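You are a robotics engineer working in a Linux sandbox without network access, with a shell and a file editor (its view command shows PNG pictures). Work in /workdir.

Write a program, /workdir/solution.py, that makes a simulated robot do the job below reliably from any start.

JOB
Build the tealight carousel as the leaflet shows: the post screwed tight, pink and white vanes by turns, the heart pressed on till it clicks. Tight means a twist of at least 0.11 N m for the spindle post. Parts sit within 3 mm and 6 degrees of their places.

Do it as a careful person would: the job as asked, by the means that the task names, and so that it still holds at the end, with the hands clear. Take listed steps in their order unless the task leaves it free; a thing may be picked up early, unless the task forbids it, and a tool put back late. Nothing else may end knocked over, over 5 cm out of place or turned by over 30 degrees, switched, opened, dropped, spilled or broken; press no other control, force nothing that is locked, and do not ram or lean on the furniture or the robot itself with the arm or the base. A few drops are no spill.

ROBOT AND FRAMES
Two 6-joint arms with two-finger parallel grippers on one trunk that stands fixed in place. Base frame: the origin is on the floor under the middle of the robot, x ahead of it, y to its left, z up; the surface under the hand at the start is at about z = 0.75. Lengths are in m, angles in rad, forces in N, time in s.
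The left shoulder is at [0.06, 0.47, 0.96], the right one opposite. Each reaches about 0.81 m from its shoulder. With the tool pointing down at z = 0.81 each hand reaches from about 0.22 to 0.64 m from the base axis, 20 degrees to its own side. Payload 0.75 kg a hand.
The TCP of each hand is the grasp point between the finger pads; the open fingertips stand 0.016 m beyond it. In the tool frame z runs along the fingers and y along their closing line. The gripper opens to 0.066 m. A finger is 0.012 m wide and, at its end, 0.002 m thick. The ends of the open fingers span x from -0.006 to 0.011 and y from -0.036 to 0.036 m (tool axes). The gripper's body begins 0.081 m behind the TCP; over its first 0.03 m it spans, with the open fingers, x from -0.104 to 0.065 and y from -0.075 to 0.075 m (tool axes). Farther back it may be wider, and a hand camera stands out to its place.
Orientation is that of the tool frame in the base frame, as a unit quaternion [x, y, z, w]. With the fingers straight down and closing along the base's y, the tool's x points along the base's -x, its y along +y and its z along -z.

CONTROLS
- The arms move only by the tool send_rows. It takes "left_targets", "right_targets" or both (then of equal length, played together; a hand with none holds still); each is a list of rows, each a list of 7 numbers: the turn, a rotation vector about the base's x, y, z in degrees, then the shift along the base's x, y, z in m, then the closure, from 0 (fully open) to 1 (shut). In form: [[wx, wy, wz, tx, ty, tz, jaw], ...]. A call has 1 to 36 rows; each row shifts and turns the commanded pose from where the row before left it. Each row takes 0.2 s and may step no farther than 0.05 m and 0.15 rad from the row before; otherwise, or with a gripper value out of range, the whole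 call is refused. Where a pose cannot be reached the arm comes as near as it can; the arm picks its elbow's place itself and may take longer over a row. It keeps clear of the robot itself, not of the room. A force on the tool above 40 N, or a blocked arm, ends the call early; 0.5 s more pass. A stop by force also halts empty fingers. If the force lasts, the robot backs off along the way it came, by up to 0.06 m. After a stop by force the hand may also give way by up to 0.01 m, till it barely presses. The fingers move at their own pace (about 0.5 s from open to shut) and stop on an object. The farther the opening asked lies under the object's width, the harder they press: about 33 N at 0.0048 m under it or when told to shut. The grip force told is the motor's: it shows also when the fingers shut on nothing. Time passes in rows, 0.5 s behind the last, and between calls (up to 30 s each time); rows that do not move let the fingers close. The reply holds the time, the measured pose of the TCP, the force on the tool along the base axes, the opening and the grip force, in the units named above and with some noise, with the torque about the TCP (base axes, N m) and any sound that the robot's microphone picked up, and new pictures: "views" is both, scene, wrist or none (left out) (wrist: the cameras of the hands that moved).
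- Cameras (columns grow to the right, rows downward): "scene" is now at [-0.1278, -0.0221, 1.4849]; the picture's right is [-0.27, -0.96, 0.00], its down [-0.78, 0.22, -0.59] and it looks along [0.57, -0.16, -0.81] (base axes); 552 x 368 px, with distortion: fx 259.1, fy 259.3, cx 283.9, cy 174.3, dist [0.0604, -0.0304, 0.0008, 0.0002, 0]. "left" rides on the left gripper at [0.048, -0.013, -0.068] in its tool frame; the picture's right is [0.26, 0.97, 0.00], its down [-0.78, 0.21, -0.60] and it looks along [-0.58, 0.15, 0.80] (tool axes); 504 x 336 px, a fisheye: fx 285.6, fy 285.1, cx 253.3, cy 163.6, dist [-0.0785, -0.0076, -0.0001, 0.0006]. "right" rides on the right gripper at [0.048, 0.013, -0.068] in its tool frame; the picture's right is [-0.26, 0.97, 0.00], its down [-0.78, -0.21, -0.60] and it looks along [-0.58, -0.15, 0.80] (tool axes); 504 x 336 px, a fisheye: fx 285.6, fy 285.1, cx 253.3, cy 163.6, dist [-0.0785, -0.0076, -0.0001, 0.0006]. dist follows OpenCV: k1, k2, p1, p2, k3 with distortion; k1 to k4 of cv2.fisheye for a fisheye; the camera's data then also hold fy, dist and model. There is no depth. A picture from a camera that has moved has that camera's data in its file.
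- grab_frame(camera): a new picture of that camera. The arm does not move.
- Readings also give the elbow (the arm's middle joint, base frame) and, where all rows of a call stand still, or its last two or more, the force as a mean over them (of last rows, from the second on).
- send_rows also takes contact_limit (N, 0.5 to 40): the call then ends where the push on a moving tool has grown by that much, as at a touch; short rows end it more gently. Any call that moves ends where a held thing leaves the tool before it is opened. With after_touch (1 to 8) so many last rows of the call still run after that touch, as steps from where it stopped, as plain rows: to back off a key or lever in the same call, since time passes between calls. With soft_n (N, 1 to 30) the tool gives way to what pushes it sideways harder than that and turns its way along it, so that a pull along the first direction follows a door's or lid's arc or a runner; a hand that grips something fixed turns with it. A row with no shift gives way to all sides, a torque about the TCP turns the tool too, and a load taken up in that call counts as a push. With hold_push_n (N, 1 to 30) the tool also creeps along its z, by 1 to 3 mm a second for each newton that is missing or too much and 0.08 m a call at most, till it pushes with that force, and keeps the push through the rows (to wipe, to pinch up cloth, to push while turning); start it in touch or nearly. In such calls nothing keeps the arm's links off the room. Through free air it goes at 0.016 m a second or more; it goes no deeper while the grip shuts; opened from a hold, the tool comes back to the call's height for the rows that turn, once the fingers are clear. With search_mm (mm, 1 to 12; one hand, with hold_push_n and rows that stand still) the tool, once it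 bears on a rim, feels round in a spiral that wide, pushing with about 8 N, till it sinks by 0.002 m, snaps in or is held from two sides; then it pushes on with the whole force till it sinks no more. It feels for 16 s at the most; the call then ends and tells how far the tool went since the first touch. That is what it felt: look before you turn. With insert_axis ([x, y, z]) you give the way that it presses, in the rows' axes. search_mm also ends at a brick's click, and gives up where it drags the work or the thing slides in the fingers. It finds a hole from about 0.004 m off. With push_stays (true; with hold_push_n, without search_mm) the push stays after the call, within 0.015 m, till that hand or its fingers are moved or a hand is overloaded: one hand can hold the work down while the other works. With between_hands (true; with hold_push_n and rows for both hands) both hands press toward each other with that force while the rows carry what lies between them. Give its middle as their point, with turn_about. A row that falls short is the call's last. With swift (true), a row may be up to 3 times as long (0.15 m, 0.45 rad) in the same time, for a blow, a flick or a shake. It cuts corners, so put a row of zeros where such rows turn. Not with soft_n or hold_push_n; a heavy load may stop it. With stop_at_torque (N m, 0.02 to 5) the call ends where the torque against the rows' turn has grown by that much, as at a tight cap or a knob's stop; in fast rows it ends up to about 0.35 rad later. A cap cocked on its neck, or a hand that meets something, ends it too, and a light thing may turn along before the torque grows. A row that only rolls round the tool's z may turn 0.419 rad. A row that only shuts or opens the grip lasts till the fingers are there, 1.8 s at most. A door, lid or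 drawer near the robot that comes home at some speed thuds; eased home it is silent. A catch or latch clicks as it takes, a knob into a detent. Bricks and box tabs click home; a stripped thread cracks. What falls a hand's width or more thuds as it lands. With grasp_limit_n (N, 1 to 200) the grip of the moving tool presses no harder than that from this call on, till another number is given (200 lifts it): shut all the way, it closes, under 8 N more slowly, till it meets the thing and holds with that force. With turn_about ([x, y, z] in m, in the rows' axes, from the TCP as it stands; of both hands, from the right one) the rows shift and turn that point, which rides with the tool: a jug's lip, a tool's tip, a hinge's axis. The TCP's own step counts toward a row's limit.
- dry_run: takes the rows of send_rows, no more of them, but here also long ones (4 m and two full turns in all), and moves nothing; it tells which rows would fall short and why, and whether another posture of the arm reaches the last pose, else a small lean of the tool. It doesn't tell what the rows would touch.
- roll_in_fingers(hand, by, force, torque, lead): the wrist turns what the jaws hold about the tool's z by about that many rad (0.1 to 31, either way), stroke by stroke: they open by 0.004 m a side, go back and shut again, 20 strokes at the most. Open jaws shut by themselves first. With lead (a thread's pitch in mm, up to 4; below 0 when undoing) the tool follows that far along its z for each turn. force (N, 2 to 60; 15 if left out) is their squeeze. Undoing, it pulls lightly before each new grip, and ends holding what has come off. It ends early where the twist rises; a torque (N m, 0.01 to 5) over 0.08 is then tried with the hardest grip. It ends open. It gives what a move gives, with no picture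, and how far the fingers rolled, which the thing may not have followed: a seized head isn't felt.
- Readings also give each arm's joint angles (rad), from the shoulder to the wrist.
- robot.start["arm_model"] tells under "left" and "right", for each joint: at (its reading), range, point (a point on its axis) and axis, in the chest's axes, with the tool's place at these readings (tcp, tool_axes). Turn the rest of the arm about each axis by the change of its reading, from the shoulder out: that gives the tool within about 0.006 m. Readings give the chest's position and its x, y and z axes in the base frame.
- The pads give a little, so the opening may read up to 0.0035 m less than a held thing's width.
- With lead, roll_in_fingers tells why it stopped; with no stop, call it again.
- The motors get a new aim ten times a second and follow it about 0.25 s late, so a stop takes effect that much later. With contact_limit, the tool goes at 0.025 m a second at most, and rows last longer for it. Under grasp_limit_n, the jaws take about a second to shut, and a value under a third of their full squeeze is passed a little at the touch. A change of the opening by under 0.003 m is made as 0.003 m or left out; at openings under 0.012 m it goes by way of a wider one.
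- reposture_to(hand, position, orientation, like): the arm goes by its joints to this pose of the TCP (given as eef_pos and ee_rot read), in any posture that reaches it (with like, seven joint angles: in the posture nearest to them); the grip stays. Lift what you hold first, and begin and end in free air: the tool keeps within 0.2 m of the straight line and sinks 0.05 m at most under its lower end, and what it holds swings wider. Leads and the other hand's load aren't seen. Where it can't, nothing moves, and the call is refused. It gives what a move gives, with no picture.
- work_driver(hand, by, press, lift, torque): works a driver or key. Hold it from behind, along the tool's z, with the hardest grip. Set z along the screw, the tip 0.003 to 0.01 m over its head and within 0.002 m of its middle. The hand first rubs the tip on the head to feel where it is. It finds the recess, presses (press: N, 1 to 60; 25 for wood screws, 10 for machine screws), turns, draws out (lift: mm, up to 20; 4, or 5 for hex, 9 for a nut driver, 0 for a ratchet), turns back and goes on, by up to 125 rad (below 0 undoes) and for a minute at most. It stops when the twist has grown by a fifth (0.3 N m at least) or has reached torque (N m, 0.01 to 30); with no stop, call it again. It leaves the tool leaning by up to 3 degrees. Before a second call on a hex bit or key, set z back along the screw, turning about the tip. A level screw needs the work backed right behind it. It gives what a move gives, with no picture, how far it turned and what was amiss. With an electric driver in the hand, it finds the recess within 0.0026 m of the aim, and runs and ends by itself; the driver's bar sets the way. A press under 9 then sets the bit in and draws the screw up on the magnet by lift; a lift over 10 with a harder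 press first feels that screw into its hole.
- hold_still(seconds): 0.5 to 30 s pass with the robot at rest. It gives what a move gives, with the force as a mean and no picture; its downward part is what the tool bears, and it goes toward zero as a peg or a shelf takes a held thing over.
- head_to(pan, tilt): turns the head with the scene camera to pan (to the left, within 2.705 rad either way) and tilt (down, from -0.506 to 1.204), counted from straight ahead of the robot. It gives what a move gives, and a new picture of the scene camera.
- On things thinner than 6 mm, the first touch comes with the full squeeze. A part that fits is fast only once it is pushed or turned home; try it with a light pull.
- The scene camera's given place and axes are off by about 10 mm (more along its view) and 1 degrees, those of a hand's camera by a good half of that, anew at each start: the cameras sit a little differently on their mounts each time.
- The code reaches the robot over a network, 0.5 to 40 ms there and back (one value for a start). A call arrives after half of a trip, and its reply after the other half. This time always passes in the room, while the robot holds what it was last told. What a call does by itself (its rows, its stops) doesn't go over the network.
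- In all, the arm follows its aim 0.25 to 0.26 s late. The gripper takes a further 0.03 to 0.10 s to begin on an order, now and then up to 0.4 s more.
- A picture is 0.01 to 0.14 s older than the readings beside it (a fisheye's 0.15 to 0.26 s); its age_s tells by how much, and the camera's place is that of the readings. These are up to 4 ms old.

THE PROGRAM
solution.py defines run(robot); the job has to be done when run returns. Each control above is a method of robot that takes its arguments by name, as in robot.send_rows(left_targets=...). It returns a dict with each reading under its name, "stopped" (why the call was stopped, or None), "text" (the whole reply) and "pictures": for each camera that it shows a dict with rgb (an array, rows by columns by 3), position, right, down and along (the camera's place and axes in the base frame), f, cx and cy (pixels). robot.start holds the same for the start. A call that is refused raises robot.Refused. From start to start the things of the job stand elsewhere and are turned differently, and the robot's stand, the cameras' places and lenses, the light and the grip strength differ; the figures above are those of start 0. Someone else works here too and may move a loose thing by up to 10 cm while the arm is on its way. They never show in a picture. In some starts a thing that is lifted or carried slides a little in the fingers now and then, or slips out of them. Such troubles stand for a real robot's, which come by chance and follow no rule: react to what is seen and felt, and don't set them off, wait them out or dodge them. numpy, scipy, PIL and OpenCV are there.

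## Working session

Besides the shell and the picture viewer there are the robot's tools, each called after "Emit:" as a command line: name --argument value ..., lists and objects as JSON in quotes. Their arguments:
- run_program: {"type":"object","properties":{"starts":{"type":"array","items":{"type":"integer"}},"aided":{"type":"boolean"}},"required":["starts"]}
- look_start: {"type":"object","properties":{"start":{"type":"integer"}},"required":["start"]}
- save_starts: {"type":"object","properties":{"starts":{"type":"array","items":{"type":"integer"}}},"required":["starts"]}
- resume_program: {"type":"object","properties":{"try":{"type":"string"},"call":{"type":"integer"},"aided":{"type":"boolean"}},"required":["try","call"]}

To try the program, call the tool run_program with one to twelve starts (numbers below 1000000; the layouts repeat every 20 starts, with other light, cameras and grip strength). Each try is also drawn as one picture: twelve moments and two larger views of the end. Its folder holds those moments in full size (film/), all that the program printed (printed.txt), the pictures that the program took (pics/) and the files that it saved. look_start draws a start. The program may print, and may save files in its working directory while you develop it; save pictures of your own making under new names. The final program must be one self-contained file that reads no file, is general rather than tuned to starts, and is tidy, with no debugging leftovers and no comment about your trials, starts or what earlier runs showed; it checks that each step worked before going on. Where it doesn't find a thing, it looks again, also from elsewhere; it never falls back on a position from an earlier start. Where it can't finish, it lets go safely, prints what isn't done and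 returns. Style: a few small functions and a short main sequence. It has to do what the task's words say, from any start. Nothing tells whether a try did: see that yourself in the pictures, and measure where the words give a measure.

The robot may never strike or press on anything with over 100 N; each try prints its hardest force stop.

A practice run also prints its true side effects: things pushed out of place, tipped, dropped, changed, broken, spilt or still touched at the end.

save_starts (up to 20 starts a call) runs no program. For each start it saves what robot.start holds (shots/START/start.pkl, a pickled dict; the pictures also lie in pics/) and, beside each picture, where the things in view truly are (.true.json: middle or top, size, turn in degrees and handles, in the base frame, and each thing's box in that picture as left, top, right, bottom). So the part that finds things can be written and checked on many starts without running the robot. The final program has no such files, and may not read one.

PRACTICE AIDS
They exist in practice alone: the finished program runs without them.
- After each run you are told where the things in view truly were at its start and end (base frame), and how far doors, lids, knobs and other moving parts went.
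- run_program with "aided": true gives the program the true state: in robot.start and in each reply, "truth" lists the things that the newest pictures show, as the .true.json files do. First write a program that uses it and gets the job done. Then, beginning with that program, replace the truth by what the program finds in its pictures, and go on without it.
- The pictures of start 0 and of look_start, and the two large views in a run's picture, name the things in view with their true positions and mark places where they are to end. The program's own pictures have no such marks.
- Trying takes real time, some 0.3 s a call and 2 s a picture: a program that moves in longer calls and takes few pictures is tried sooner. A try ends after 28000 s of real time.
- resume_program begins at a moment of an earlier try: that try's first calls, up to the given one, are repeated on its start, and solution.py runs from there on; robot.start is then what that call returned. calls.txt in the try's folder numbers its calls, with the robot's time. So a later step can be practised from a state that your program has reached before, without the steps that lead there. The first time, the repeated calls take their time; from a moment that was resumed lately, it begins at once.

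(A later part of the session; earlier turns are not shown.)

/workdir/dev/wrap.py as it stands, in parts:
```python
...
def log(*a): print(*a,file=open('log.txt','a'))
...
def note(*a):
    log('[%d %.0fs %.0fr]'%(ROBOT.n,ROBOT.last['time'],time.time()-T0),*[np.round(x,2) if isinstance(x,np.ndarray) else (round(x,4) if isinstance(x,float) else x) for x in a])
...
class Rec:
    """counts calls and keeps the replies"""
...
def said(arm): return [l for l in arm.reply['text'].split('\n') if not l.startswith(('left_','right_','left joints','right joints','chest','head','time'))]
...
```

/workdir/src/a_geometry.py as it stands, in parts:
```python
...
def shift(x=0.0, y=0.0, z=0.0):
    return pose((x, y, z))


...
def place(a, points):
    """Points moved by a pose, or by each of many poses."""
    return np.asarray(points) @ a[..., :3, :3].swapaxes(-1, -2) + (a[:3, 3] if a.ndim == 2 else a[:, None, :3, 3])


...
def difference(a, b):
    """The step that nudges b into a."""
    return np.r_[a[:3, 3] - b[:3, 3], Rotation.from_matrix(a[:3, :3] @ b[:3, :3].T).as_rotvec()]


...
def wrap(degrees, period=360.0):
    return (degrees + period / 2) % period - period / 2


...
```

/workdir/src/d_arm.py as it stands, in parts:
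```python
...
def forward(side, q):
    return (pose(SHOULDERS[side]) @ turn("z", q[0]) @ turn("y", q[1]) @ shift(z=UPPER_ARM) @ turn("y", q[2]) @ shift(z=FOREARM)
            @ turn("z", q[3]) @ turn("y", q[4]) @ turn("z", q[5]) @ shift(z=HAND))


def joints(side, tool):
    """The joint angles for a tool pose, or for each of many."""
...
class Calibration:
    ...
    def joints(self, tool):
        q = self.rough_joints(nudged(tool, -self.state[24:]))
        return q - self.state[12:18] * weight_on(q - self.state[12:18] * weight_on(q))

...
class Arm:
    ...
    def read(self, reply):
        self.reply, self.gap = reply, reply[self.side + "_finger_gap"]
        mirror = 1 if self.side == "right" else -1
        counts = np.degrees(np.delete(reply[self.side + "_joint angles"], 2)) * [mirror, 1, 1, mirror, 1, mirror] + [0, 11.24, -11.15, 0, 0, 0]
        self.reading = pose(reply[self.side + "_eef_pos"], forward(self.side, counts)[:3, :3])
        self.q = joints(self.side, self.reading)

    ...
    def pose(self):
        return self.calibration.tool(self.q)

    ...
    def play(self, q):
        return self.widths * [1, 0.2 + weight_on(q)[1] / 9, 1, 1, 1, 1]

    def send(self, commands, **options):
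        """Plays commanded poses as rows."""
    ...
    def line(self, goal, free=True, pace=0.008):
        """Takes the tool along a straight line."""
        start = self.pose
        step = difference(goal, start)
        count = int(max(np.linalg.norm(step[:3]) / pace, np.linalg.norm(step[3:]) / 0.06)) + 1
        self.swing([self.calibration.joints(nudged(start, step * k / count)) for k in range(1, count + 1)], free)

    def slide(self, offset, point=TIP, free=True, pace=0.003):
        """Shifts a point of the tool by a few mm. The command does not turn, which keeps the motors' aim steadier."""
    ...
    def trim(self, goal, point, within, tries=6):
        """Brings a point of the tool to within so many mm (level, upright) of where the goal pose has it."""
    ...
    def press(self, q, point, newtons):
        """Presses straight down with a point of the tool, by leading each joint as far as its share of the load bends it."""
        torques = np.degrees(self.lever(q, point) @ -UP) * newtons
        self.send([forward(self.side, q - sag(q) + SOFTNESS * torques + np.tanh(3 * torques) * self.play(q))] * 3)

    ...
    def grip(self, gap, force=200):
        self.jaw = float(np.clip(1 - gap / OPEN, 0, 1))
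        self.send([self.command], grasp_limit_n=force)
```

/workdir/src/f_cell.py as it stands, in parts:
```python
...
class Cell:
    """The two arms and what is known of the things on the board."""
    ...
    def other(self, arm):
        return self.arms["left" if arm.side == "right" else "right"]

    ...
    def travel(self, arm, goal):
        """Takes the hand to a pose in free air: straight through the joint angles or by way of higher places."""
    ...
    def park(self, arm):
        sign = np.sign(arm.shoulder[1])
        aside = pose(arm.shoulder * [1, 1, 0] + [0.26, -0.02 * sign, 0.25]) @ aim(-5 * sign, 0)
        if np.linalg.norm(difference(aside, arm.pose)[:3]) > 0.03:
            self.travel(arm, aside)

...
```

View /workdir/v/a.png

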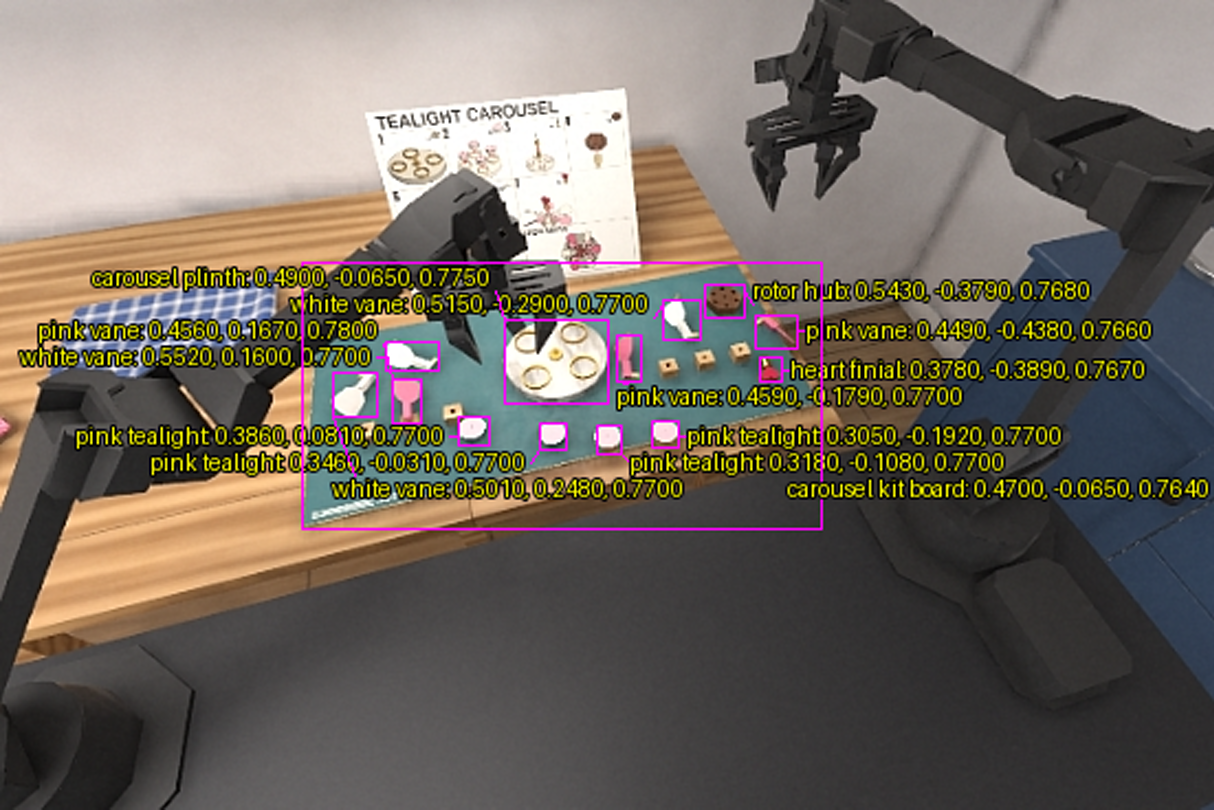

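```bash
cd /workdir; cat > solution.py <<'E'
exec(open('/workdir/dev/wrap.py').read())
import traceback
def run(robot):
  try:
    cell=Cell(Rec(robot)); arm=cell.arms['right']; cell.park(cell.arms['left']); arm.grip(0)
    tool=pose([-0.13,0.0,0.03])@aim(50,35)@pose(-TIP)
    tip=lambda: place(arm.pose,TIP)*1000
    F=lambda: np.array(arm.reply['right_ft_force'])
    def probe(name):
        q=arm.q; note(name,tip(),F(),said(arm))
        arm.read(cell.robot.send_rows(right_targets=[[0.]*6+[1.]]*5)); note('  still',tip(),F())
        arm.read(cell.robot.send_rows(right_targets=[[0,0,0,0,0,.02,1.]]*3+[[0,0,0,0,0,-.02,1.]]+[[0.]*6+[1.]]*3)); a=arm.q
        arm.read(cell.robot.send_rows(right_targets=[[0,0,0,0,0,-.02,1.]]+[[0,0,0,0,0,.02,1.]]+[[0.]*6+[1.]]*3)); b=arm.q
        mid=(a+b)/2; c=shift(z=-.04)@forward('right',mid-sag(mid))
        note('  true command - measured',difference(c,forward('right',q))*[1e3,1e3,1e3,57.3,57.3,57.3],' - (measured-sag)',difference(c,forward('right',q-sag(q)))*[1e3,1e3,1e3,57.3,57.3,57.3])
        arm.command=shift(z=.04)@c
    cell.travel(arm,shift(z=.05)@tool); arm.line(tool); probe('free')
    for k in range(2):
        arm.line(tool); arm.send([arm.command]*16,hold_push_n=3,insert_axis=[0,0,-1]); z=place(arm.pose,TIP)[2]; probe('plain')
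        tool=pose([-0.13,0.0,z+.004])@aim(50,35)@pose(-TIP)
        arm.line(tool); arm.trim(tool,TIP,(.7,1)); note('start',tip()); arm.send([arm.command]*6,hold_push_n=3,insert_axis=[0,0,-1]); probe('plain short')
        arm.line(tool); arm.trim(tool,TIP,(.7,1)); note('start',tip()); arm.send([arm.command]*3,hold_push_n=3,insert_axis=[0,0,-1],search_mm=2); probe('search')
        arm.line(tool); arm.trim(tool,TIP,(.7,1)); note('start',tip())
        try: arm.send([shift(z=-.03)@arm.command],contact_limit=6)
        except Trouble: pass
        probe('contact')
    arm.line(tool); arm.trim(tool,TIP,(.7,1)); arm.slide(-.005*UP,free=False); q=arm.q; note('touch',tip(),F())
    for n in (3,6,10,15,20,25):
        arm.press(q,TIP,n); note('press',n,tip(),F(),arm.reply.get('right_mean force'),arm.q-q)
    arm.line(shift(z=.05)@arm.pose)
  except Exception: log(traceback.format_exc()); print(traceback.format_exc()[-100:])
E
```

```text
(no output)
```

Emit:
run_program --starts '[3]' --aided true

```text
start 3: the program ran to its end; ended at 166 s after 81 calls; force stops 0; side effects: none; picture: runs/031_start3/film.png
truly, at the start (base frame, m): pink tealight middle [0.357, 0.12, 0.77], turned 18.0 degrees; pink tealight middle [0.402, 0.058, 0.77], turned 22.0 degrees; pink tealight middle [0.341, -0.093, 0.768], turned 79.0 degrees; pink tealight middle [0.351, -0.152, 0.77], turned -108.0 degrees; rotor hub middle [0.605, -0.346, 0.768], turned -105.0 degrees; pink vane middle [0.573, -0.143, 0.77], turned -33.0 degrees; white vane middle [0.552, 0.143, 0.77], turned -26.0 degrees; pink vane middle [0.513, 0.235, 0.77], turned -36.0 degrees; white vane middle [0.506, -0.247, 0.78], turned 0.0 degrees; pink vane middle [0.488, -0.367, 0.77],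 turned -168.0 degrees; white vane middle [0.603, 0.29, 0.77], turned -94.0 degrees; spindle post middle [0.63, 0.135, 0.828], turned -90.0 degrees; heart finial middle [0.428, -0.183, 0.767], turned 176.0 degrees; carousel kit board middle [0.52, -0.015, 0.764], turned -90.0 degrees; carousel plinth middle [0.54, -0.015, 0.775], turned -90.0 degrees
truly, at the end (base frame, m): pink tealight middle [0.357, 0.12, 0.77], turned 18.0 degrees; pink tealight middle [0.402, 0.058, 0.77], turned 22.0 degrees; pink tealight middle [0.341, -0.093, 0.767], turned 80.0 degrees; pink tealight middle [0.351, -0.152, 0.77], turned -108.0 degrees; rotor hub middle [0.605, -0.346, 0.768], turned -105.0 degrees; pink vane middle [0.573, -0.143, 0.77], turned -33.0 degrees; white vane middle [0.552, 0.143, 0.77], turned -26.0 degrees; pink vane middle [0.513, 0.235, 0.77], turned -36.0 degrees; white vane middle [0.506, -0.247, 0.78], turned 0.0 degrees; pink vane middle [0.488, -0.367, 0.77], turned -168.0 degrees; white vane middle [0.603, 0.29, 0.77], turned -94.0 degrees; spindle post middle [0.63, 0.135, 0.828], turned -90.0 degrees; heart finial middle [0.428, -0.183, 0.767], turned 176.0 degrees; carousel kit board middle [0.52, -0.015, 0.764], turned -90.0 degrees; carousel plinth middle [0.54, -0.015, 0.775], turned -90.0 degrees; carousel leaflet middle [0.832, 0.028, 0.883], turned -92.0 degrees
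```

```bash
cd /workdir; grep -a -v trim $(ls -d runs/*_start3 | tail -1)/log.txt | cut -c1-330
```

```text
[5 12s 8r] free [-129.88    1.87   29.86] [-1.2  0.3 -1.4] []
[6 14s 9r]   still [-129.7     1.88   30.06] [-0.7  1.4 -1.1]
[8 17s 10r]   true command - measured [ 4.22  6.47 17.77  1.87 -1.24  0.05]  - (measured-sag) [ 0.23  0.53  1.55  0.21 -0.09 -0.01]
[10 23s 15r] plain [-127.13    1.12   10.05] [-3.1 -3.9  6.5] []
[11 24s 17r]   still [-127.03    1.22   10.05] [-4.2 -4.6  6.3]
[13 28s 20r]   true command - measured [ 1.77  4.09  4.74  0.93 -0.25  0.05]  - (measured-sag) [ -2.38  -2.21 -11.38  -0.71   0.87  -0.02]
[18 35s 24r] start [-130.05    0.05   14.39]
[19 37s 25r] plain short [-127.66    2.93   10.01] [-2.2 -5.6  3.9] []
[20 38s 27r]   still [-127.68    3.22   10.  ] [-2.  -5.3  3.7]
[22 42s 29r]   true command - measured [ 2.5   5.24  8.72  1.23 -0.71  0.02]  - (measured-sag) [-1.67 -1.08 -7.51 -0.42  0.42 -0.05]
[28 50s 34r] start [-129.82   -0.2    13.84]
[29 68s 62r] search [-128.22    3.49   10.31] [2.8 5.3 7.2] ['the right tool went since the first touch: [0.0007, 0.0003, 0.0]']
[30 70s 65r]   still [-128.39    3.58   10.32] [2.  4.2 5.3]
[32 73s 67r]   true command - measured [-0.46 -2.7  -0.22 -0.45  0.26 -0.73]  - (measured-sag) [ -4.6   -8.99 -16.35  -2.09   1.39  -0.8 ]
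[35 77s 70r] start [-129.53   -0.24   14.06]
[36 79s 71r] STOPPED stopped in row 1 (right hand): the force on the tool changed by as much as was asked; the commanded pose now lies on the row's line, as far along as the tool got
[36 79s 71r] contact [-128.18    2.81    9.96] [-0.6 -0.3 -0.4] ["stopped in row 1 (right hand): the force on the tool changed by as much as was asked; the commanded pose now lies on the row's line, as far along as the tool got"]
[37 80s 73r]   still [-128.27    2.32    9.93] [-0.2  1.2  0. ]
[39 84s 76r]   true command - measured [ 2.12  3.16 12.79  1.   -0.5   0.41]  - (measured-sag) [-2.   -3.17 -3.36 -0.65  0.61  0.34]
[41 90s 82r] plain [-127.74    4.72   10.09] [-2.2 -5.1  8.3] []
[42 91s 84r]   still [-127.73    4.85   10.1 ] [-1.8 -4.5  7.9]
[44 94s 86r]   true command - measured [ 2.21  3.49  3.76  0.73 -0.35 -0.16]  - (measured-sag) [ -1.93  -2.84 -12.51  -0.92   0.78  -0.23]
[47 99s 89r] start [-130.52    0.25   14.1 ]
[48 100s 91r] plain short [-129.21    2.69   10.08] [-4.3 -3.5  7.8] []
[49 102s 93r]   still [-129.12    2.79   10.08] [-2.9 -4.5  7.6]
[51 105s 95r]   true command - measured [ 2.25  3.21  4.16  0.76 -0.41 -0.11]  - (measured-sag) [ -1.89  -3.1  -11.96  -0.89   0.71  -0.18]
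[55 111s 98r] start [-129.37    0.1    14.05]
[56 129s 122r] search [-130.98    3.15    9.72] [-1.4 -4.1  8.4] ['the right tool went since the first touch: [-0.0016, 0.0009, -0.0001]']
[57 130s 124r]   still [-130.99    3.15    9.72] [-1.5 -2.5  8.7]
[59 134s 126r]   true command - measured [-5.22  4.85  1.09  0.56 -0.06 -0.3 ]  - (measured-sag) [ -9.24  -1.49 -14.93  -1.07   1.03  -0.39]
[66 144s 131r] start [-131.58    1.2    14.17]
[67 145s 133r] STOPPED stopped in row 1 (right hand): the force on the tool changed by as much as was asked; the commanded pose now lies on the row's line, as far along as the tool got
[67 145s 133r] contact [-129.29    4.77    9.71] [ 0.3  0.7 -0.6] ["stopped in row 1 (right hand): the force on the tool changed by as much as was asked; the commanded pose now lies on the row's line, as far along as the tool got"]
[68 147s 135r]   still [-129.51    4.43    9.69] [ 3.5  3.9 -1.2]
[70 150s 137r]   true command - measured [ 1.74  3.66 13.58  0.9  -0.77  0.17]  - (measured-sag) [-2.44 -2.68 -2.68 -0.76  0.36  0.1 ]
[74 156s 140r] touch [-130.06    0.36    9.89] [-0.4  1.4  0.4]
[75 158s 141r] press 3 [-130.06    0.36    9.79] [-1.2  0.3  6.7] [-0.96, 0.32, 6.1] [-0.    0.01 -0.01  0.08  0.01 -0.1 ]
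[76 159s 143r] press 6 [-130.36    0.59    9.7 ] [-0.6 -1.1  9.4] [-0.42, -1.11, 9.98] [ 0.04  0.01  0.09 -0.3  -0.2   0.61]
[77 160s 144r] press 10 [-130.3     0.52    9.69] [-2.1 -0.2  9.8] [-0.46, 0.24, 10.66] [-0.08  0.    0.09  1.15 -0.27 -1.11]
[78 161s 146r] press 15 [-130.61    0.73    9.57] [-1.8 -0.4 12.9] [-0.63, -0.3, 13.21] [ 0.06  0.07 -0.17  0.49  0.28 -0.21]
[79 162s 147r] press 20 [-130.62    0.73    9.47] [-0.9 -0.5 16.8] [-0.98, 0.19, 17.09] [ 0.06  0.08 -0.17  0.47  0.27 -0.08]
[80 163s 149r] press 25 [-130.82    0.92    9.27] [-2.1 -1.1 18.6] [-1.48, -0.74, 19.9] [ 0.1   0.11 -0.19  0.3   0.27  0.12]
```

```bash
cd /workdir
cat > solution.py <<'E'
exec(open('/workdir/dev/wrap.py').read())
import traceback
def run(robot):
  try:
    cell=Cell(Rec(robot)); D=[]
    def rec(arm,tag): r=arm.reply; s=arm.side; D.append((tag,s,arm.q,joints(s,arm.command),r[s+'_ft_force'],r.get(s+'_mean force'),r[s+'_wrist_torque']))
    for side,az,tilt,roll in (('right',50,35,0),('right',5,45,0),('left',-90,40,0),('left',-40,20,60)):
        arm=cell.arms[side]; cell.park(cell.other(arm)); arm.grip(0)
        tool=pose([-0.13,0.0,0.03])@aim(az,tilt,roll)@pose(-TIP)
        cell.travel(arm,shift(z=.05)@tool); rec(arm,'free'); arm.line(tool); rec(arm,'free')
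        for k in range(8):
            arm.slide(RANDOM.normal(0,.002,3)); rec(arm,'slide')
            q=arm.q; arm.send([forward(side,q-sag(q)+RANDOM.choice([-1,1],6)*arm.play(q))]*4); rec(arm,'edge')
            arm.line(tool); rec(arm,'free')
        for k in range(30):
            z=place(arm.pose,TIP)[2]; arm.slide(-.004*UP,free=False)
            if k>1 and z-place(arm.pose,TIP)[2]<.001: break
        q=arm.q
        for n in (0,3,6,10,15,20,25,30,35):
            arm.press(q,TIP,n); rec(arm,'press'); note('press',n,place(arm.pose,TIP)*1000,arm.reply.get(side+'_mean force'))
        arm.line(shift(z=.05)@arm.pose)
    pickle.dump(D,open('D.pkl','wb'))
  except Exception: log(traceback.format_exc()); print(traceback.format_exc()[-100:]); pickle.dump(D,open('D.pkl','wb'))
E
```

```text
(no output)
```

Emit:
run_program --starts '[3]' --aided true

```text
start 3: the program ran to its end; ended at 275 s after 188 calls; force stops 0; side effects: none; picture: runs/032_start3/film.png
truly, at the start (base frame, m): pink tealight middle [0.357, 0.12, 0.77], turned 18.0 degrees; pink tealight middle [0.402, 0.058, 0.77], turned 22.0 degrees; pink tealight middle [0.341, -0.093, 0.768], turned 79.0 degrees; pink tealight middle [0.351, -0.152, 0.77], turned -108.0 degrees; rotor hub middle [0.605, -0.346, 0.768], turned -105.0 degrees; pink vane middle [0.573, -0.143, 0.77], turned -33.0 degrees; white vane middle [0.552, 0.143, 0.77], turned -26.0 degrees; pink vane middle [0.513, 0.235, 0.77], turned -36.0 degrees; white vane middle [0.506, -0.247, 0.78], turned 0.0 degrees; pink vane middle [0.488, -0.367, 0.77], turned -168.0 degrees; white vane middle [0.603, 0.29, 0.77], turned -94.0 degrees; spindle post middle [0.63, 0.135, 0.828], turned -90.0 degrees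; heart finial middle [0.428, -0.183, 0.767], turned 176.0 degrees; carousel kit board middle [0.52, -0.015, 0.764], turned -90.0 degrees; carousel plinth middle [0.54, -0.015, 0.775], turned -90.0 degrees
truly, at the end (base frame, m): pink tealight middle [0.357, 0.12, 0.77], turned 18.0 degrees; pink tealight middle [0.402, 0.058, 0.77], turned 22.0 degrees; pink tealight middle [0.341, -0.093, 0.767], turned 80.0 degrees; pink tealight middle [0.351, -0.152, 0.77], turned -108.0 degrees; rotor hub middle [0.605, -0.346, 0.768], turned -105.0 degrees; pink vane middle [0.573, -0.143, 0.77], turned -33.0 degrees; white vane middle [0.552, 0.143, 0.77], turned -26.0 degrees; pink vane middle [0.513, 0.235, 0.77], turned -36.0 degrees; white vane middle [0.506, -0.247, 0.78], turned 0.0 degrees; pink vane middle [0.488, -0.367, 0.77], turned -168.0 degrees; white vane middle [0.603, 0.29, 0.77], turned -94.0 degrees; spindle post middle [0.63, 0.135, 0.828], turned -90.0 degrees; heart finial middle [0.428, -0.183, 0.767], turned 176.0 degrees; carousel kit board middle [0.52, -0.015, 0.764], turned -90.0 degrees; carousel plinth middle [0.54, -0.015, 0.775], turned -90.0 degrees; carousel leaflet middle [0.832, 0.028, 0.883], turned -92.0 degrees
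```

```bash
cd /workdir; R=$(ls -d runs/*_start3 | tail -1); grep -a -v trim $R/log.txt | cut -c1-200; cat > dev/t37.py <<E
exec(open('/workdir/dev/lib.py').read())
D=pickle.load(open('$R/D.pkl','rb'))
X=[];Y=[]
for tag,s,q,c,f,m,t in D:
    J=np.array([difference(forward(s,q+a/100),forward(s,q)) for a in np.eye(6)])*100
    X.append(-np.degrees(J@np.r_[m if m is not None else f,t])); Y.append(c+sag(q)-q)
X=np.array(X);Y=np.array(Y);T=np.array([d[0] for d in D])
for name,sel in (('all',T!=''),('press',T=='press'),('edge',T=='edge'),('nopress',T!='press')):
  print(name)
  for j in range(6):
    a=np.polyfit(Y[sel,j],X[sel,j],1); b=np.polyfit(X[sel,j],Y[sel,j],1); print('  ',j,'softness %.3f..%.3f'%(b[0],1/a[0]),'offset %.2f'%b[1],'res %.3f'%np.std(Y[sel,j]-np.polyval(b,X[sel,j])),'range %.2f'%Y[sel,j].std())
E
python dev/t37.py
```

```text
[39 61s 42r] press 0 [-117.5    16.52    9.6 ] [-2.38, -2.5, -0.26]
[40 62s 43r] press 3 [-116.87   16.08    9.51] [-0.33, -1.46, 6.16]
[41 63s 45r] press 6 [-116.83   16.09    9.5 ] [-2.34, -5.27, 8.95]
[42 64s 47r] press 10 [-116.87   15.78    9.68] [-3.0, -4.16, 11.69]
[43 65s 48r] press 15 [-117.22   16.12    9.58] [0.48, 0.05, 14.42]
[44 66s 50r] press 20 [-117.17   16.04    9.47] [-0.16, 0.1, 17.19]
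[45 68s 51r] press 25 [-117.18   16.05    9.47] [0.62, 0.93, 20.28]
[46 69s 52r] press 30 [-117.55   16.12    9.28] [-0.13, -1.28, 23.3]
[47 70s 54r] press 35 [-117.66   16.14    9.18] [-0.43, -0.65, 25.85]
[82 122s 85r] press 0 [-127.07    8.48    7.07] [-2.43, -6.97, 2.13]
[83 123s 86r] press 3 [-127.15    8.31    5.68] [-2.5, -3.27, 7.64]
[84 124s 88r] press 6 [-127.03    8.42    5.59] [-2.2, -4.2, 9.41]
[85 126s 89r] press 10 [-127.15    8.49    5.48] [-0.73, 0.78, 12.43]
[86 127s 91r] press 15 [-127.16    8.62    5.47] [-1.49, -1.31, 16.14]
[87 128s 92r] press 20 [-127.16    8.61    5.37] [-1.97, -3.35, 18.7]
[88 129s 94r] press 25 [-127.15    8.64    5.38] [-3.05, -5.2, 22.06]
[89 130s 95r] press 30 [-127.17    8.74    5.27] [-2.35, -5.44, 26.26]
[90 131s 96r] press 35 [-127.17    8.74    5.27] [-1.97, -2.53, 29.73]
[130 195s 130r] press 0 [-127.35   -2.76    5.18] [0.8, -1.02, -0.85]
[131 196s 131r] press 3 [-127.15   -2.32    4.86] [-0.53, 0.66, 6.27]
[132 197s 133r] press 6 [-126.96   -2.32    4.76] [1.46, -1.03, 7.27]
[133 198s 134r] press 10 [-126.94   -2.24    4.77] [0.08, 0.05, 11.02]
[134 199s 136r] press 15 [-126.83   -2.24    4.77] [2.12, -1.74, 13.71]
[135 200s 137r] press 20 [-126.89   -2.25    4.58] [1.89, -0.84, 17.84]
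[136 201s 139r] press 25 [-126.9    -2.14    4.57] [-2.91, 1.91, 20.05]
[137 202s 140r] press 30 [-126.79   -2.12    4.47] [-0.61, 0.45, 22.73]
[138 204s 142r] press 35 [-126.79   -2.02    4.57] [-2.16, 0.89, 25.85]
[179 264s 177r] press 0 [-120.45  -12.34    0.78] [-0.43, 1.25, -0.65]
[180 265s 178r] press 3 [-120.89  -12.04    0.37] [-0.76, 1.9, 5.09]
[181 266s 179r] press 6 [-120.77  -12.13    0.28] [0.34, -0.8, 7.32]
[182 267s 181r] press 10 [-120.79  -12.04    0.27] [0.53, -0.93, 10.23]
[183 268s 183r] press 15 [-120.79  -12.05    0.27] [-1.18, 1.43, 11.87]
[184 269s 184r] press 20 [-120.67  -12.02    0.18] [0.86, -0.58, 16.67]
[185 270s 186r] press 25 [-120.47  -12.05    0.18] [4.38, -6.28, 19.18]
[186 272s 188r] press 30 [-120.48  -11.92    0.08] [2.3, -2.57, 22.26]
[187 273s 189r] press 35 [-120.38  -11.82    0.08] [3.21, -3.56, 24.13]
all
   0 softness 0.117..0.836 offset 0.00 res 0.127 range 0.14
   1 softness 0.259..0.269 offset 0.12 res 0.245 range 1.24
   2 softness 0.232..0.278 offset 0.10 res 0.280 range 0.68
   3 softness 1.088..1.958 offset -0.07 res 0.511 range 0.77
   4 softness 0.340..0.705 offset 0.04 res 0.310 range 0.43
   5 softness 0.057..669.666 offset -0.04 res 0.321 range 0.32
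press
   0 softness 0.020..2.563 offset 0.02 res 0.078 range 0.08
   1 softness 0.249..0.253 offset 0.19 res 0.156 range 1.23
   2 softness 0.212..0.238 offset 0.34 res 0.226 range 0.68
   3 softness 1.381..1.964 offset -0.50 res 0.790 range 1.45
   4 softness 0.556..0.600 offset 0.16 res 0.203 range 0.75
   5 softness -0.891..-33.048 offset -0.06 res 0.373 range 0.38
edge
   0 softness 0.256..0.689 offset -0.01 res 0.196 range 0.25
   1 softness 0.440..0.538 offset 0.29 res 0.314 range 0.74
   2 softness 0.180..0.498 offset 0.04 res 0.300 range 0.38
   3 softness 0.194..20.970 offset -0.03 res 0.385 range 0.39
   4 softness 0.029..3.593 offset -0.03 res 0.274 range 0.27
   5 softness 1.182..39.370 offset -0.02 res 0.379 range 0.39
nopress
   0 softness 0.133..0.806 offset -0.00 res 0.138 range 0.15
   1 softness 0.327..0.499 offset 0.17 res 0.257 range 0.44
   2 softness 0.084..0.505 offset -0.00 res 0.215 range 0.23
   3 softness 0.125..16.488 offset -0.01 res 0.227 range 0.23
   4 softness 0.018..3.324 offset -0.02 res 0.164 range 0.16
   5 softness 0.860..53.268 offset -0.03 res 0.296 range 0.30
```

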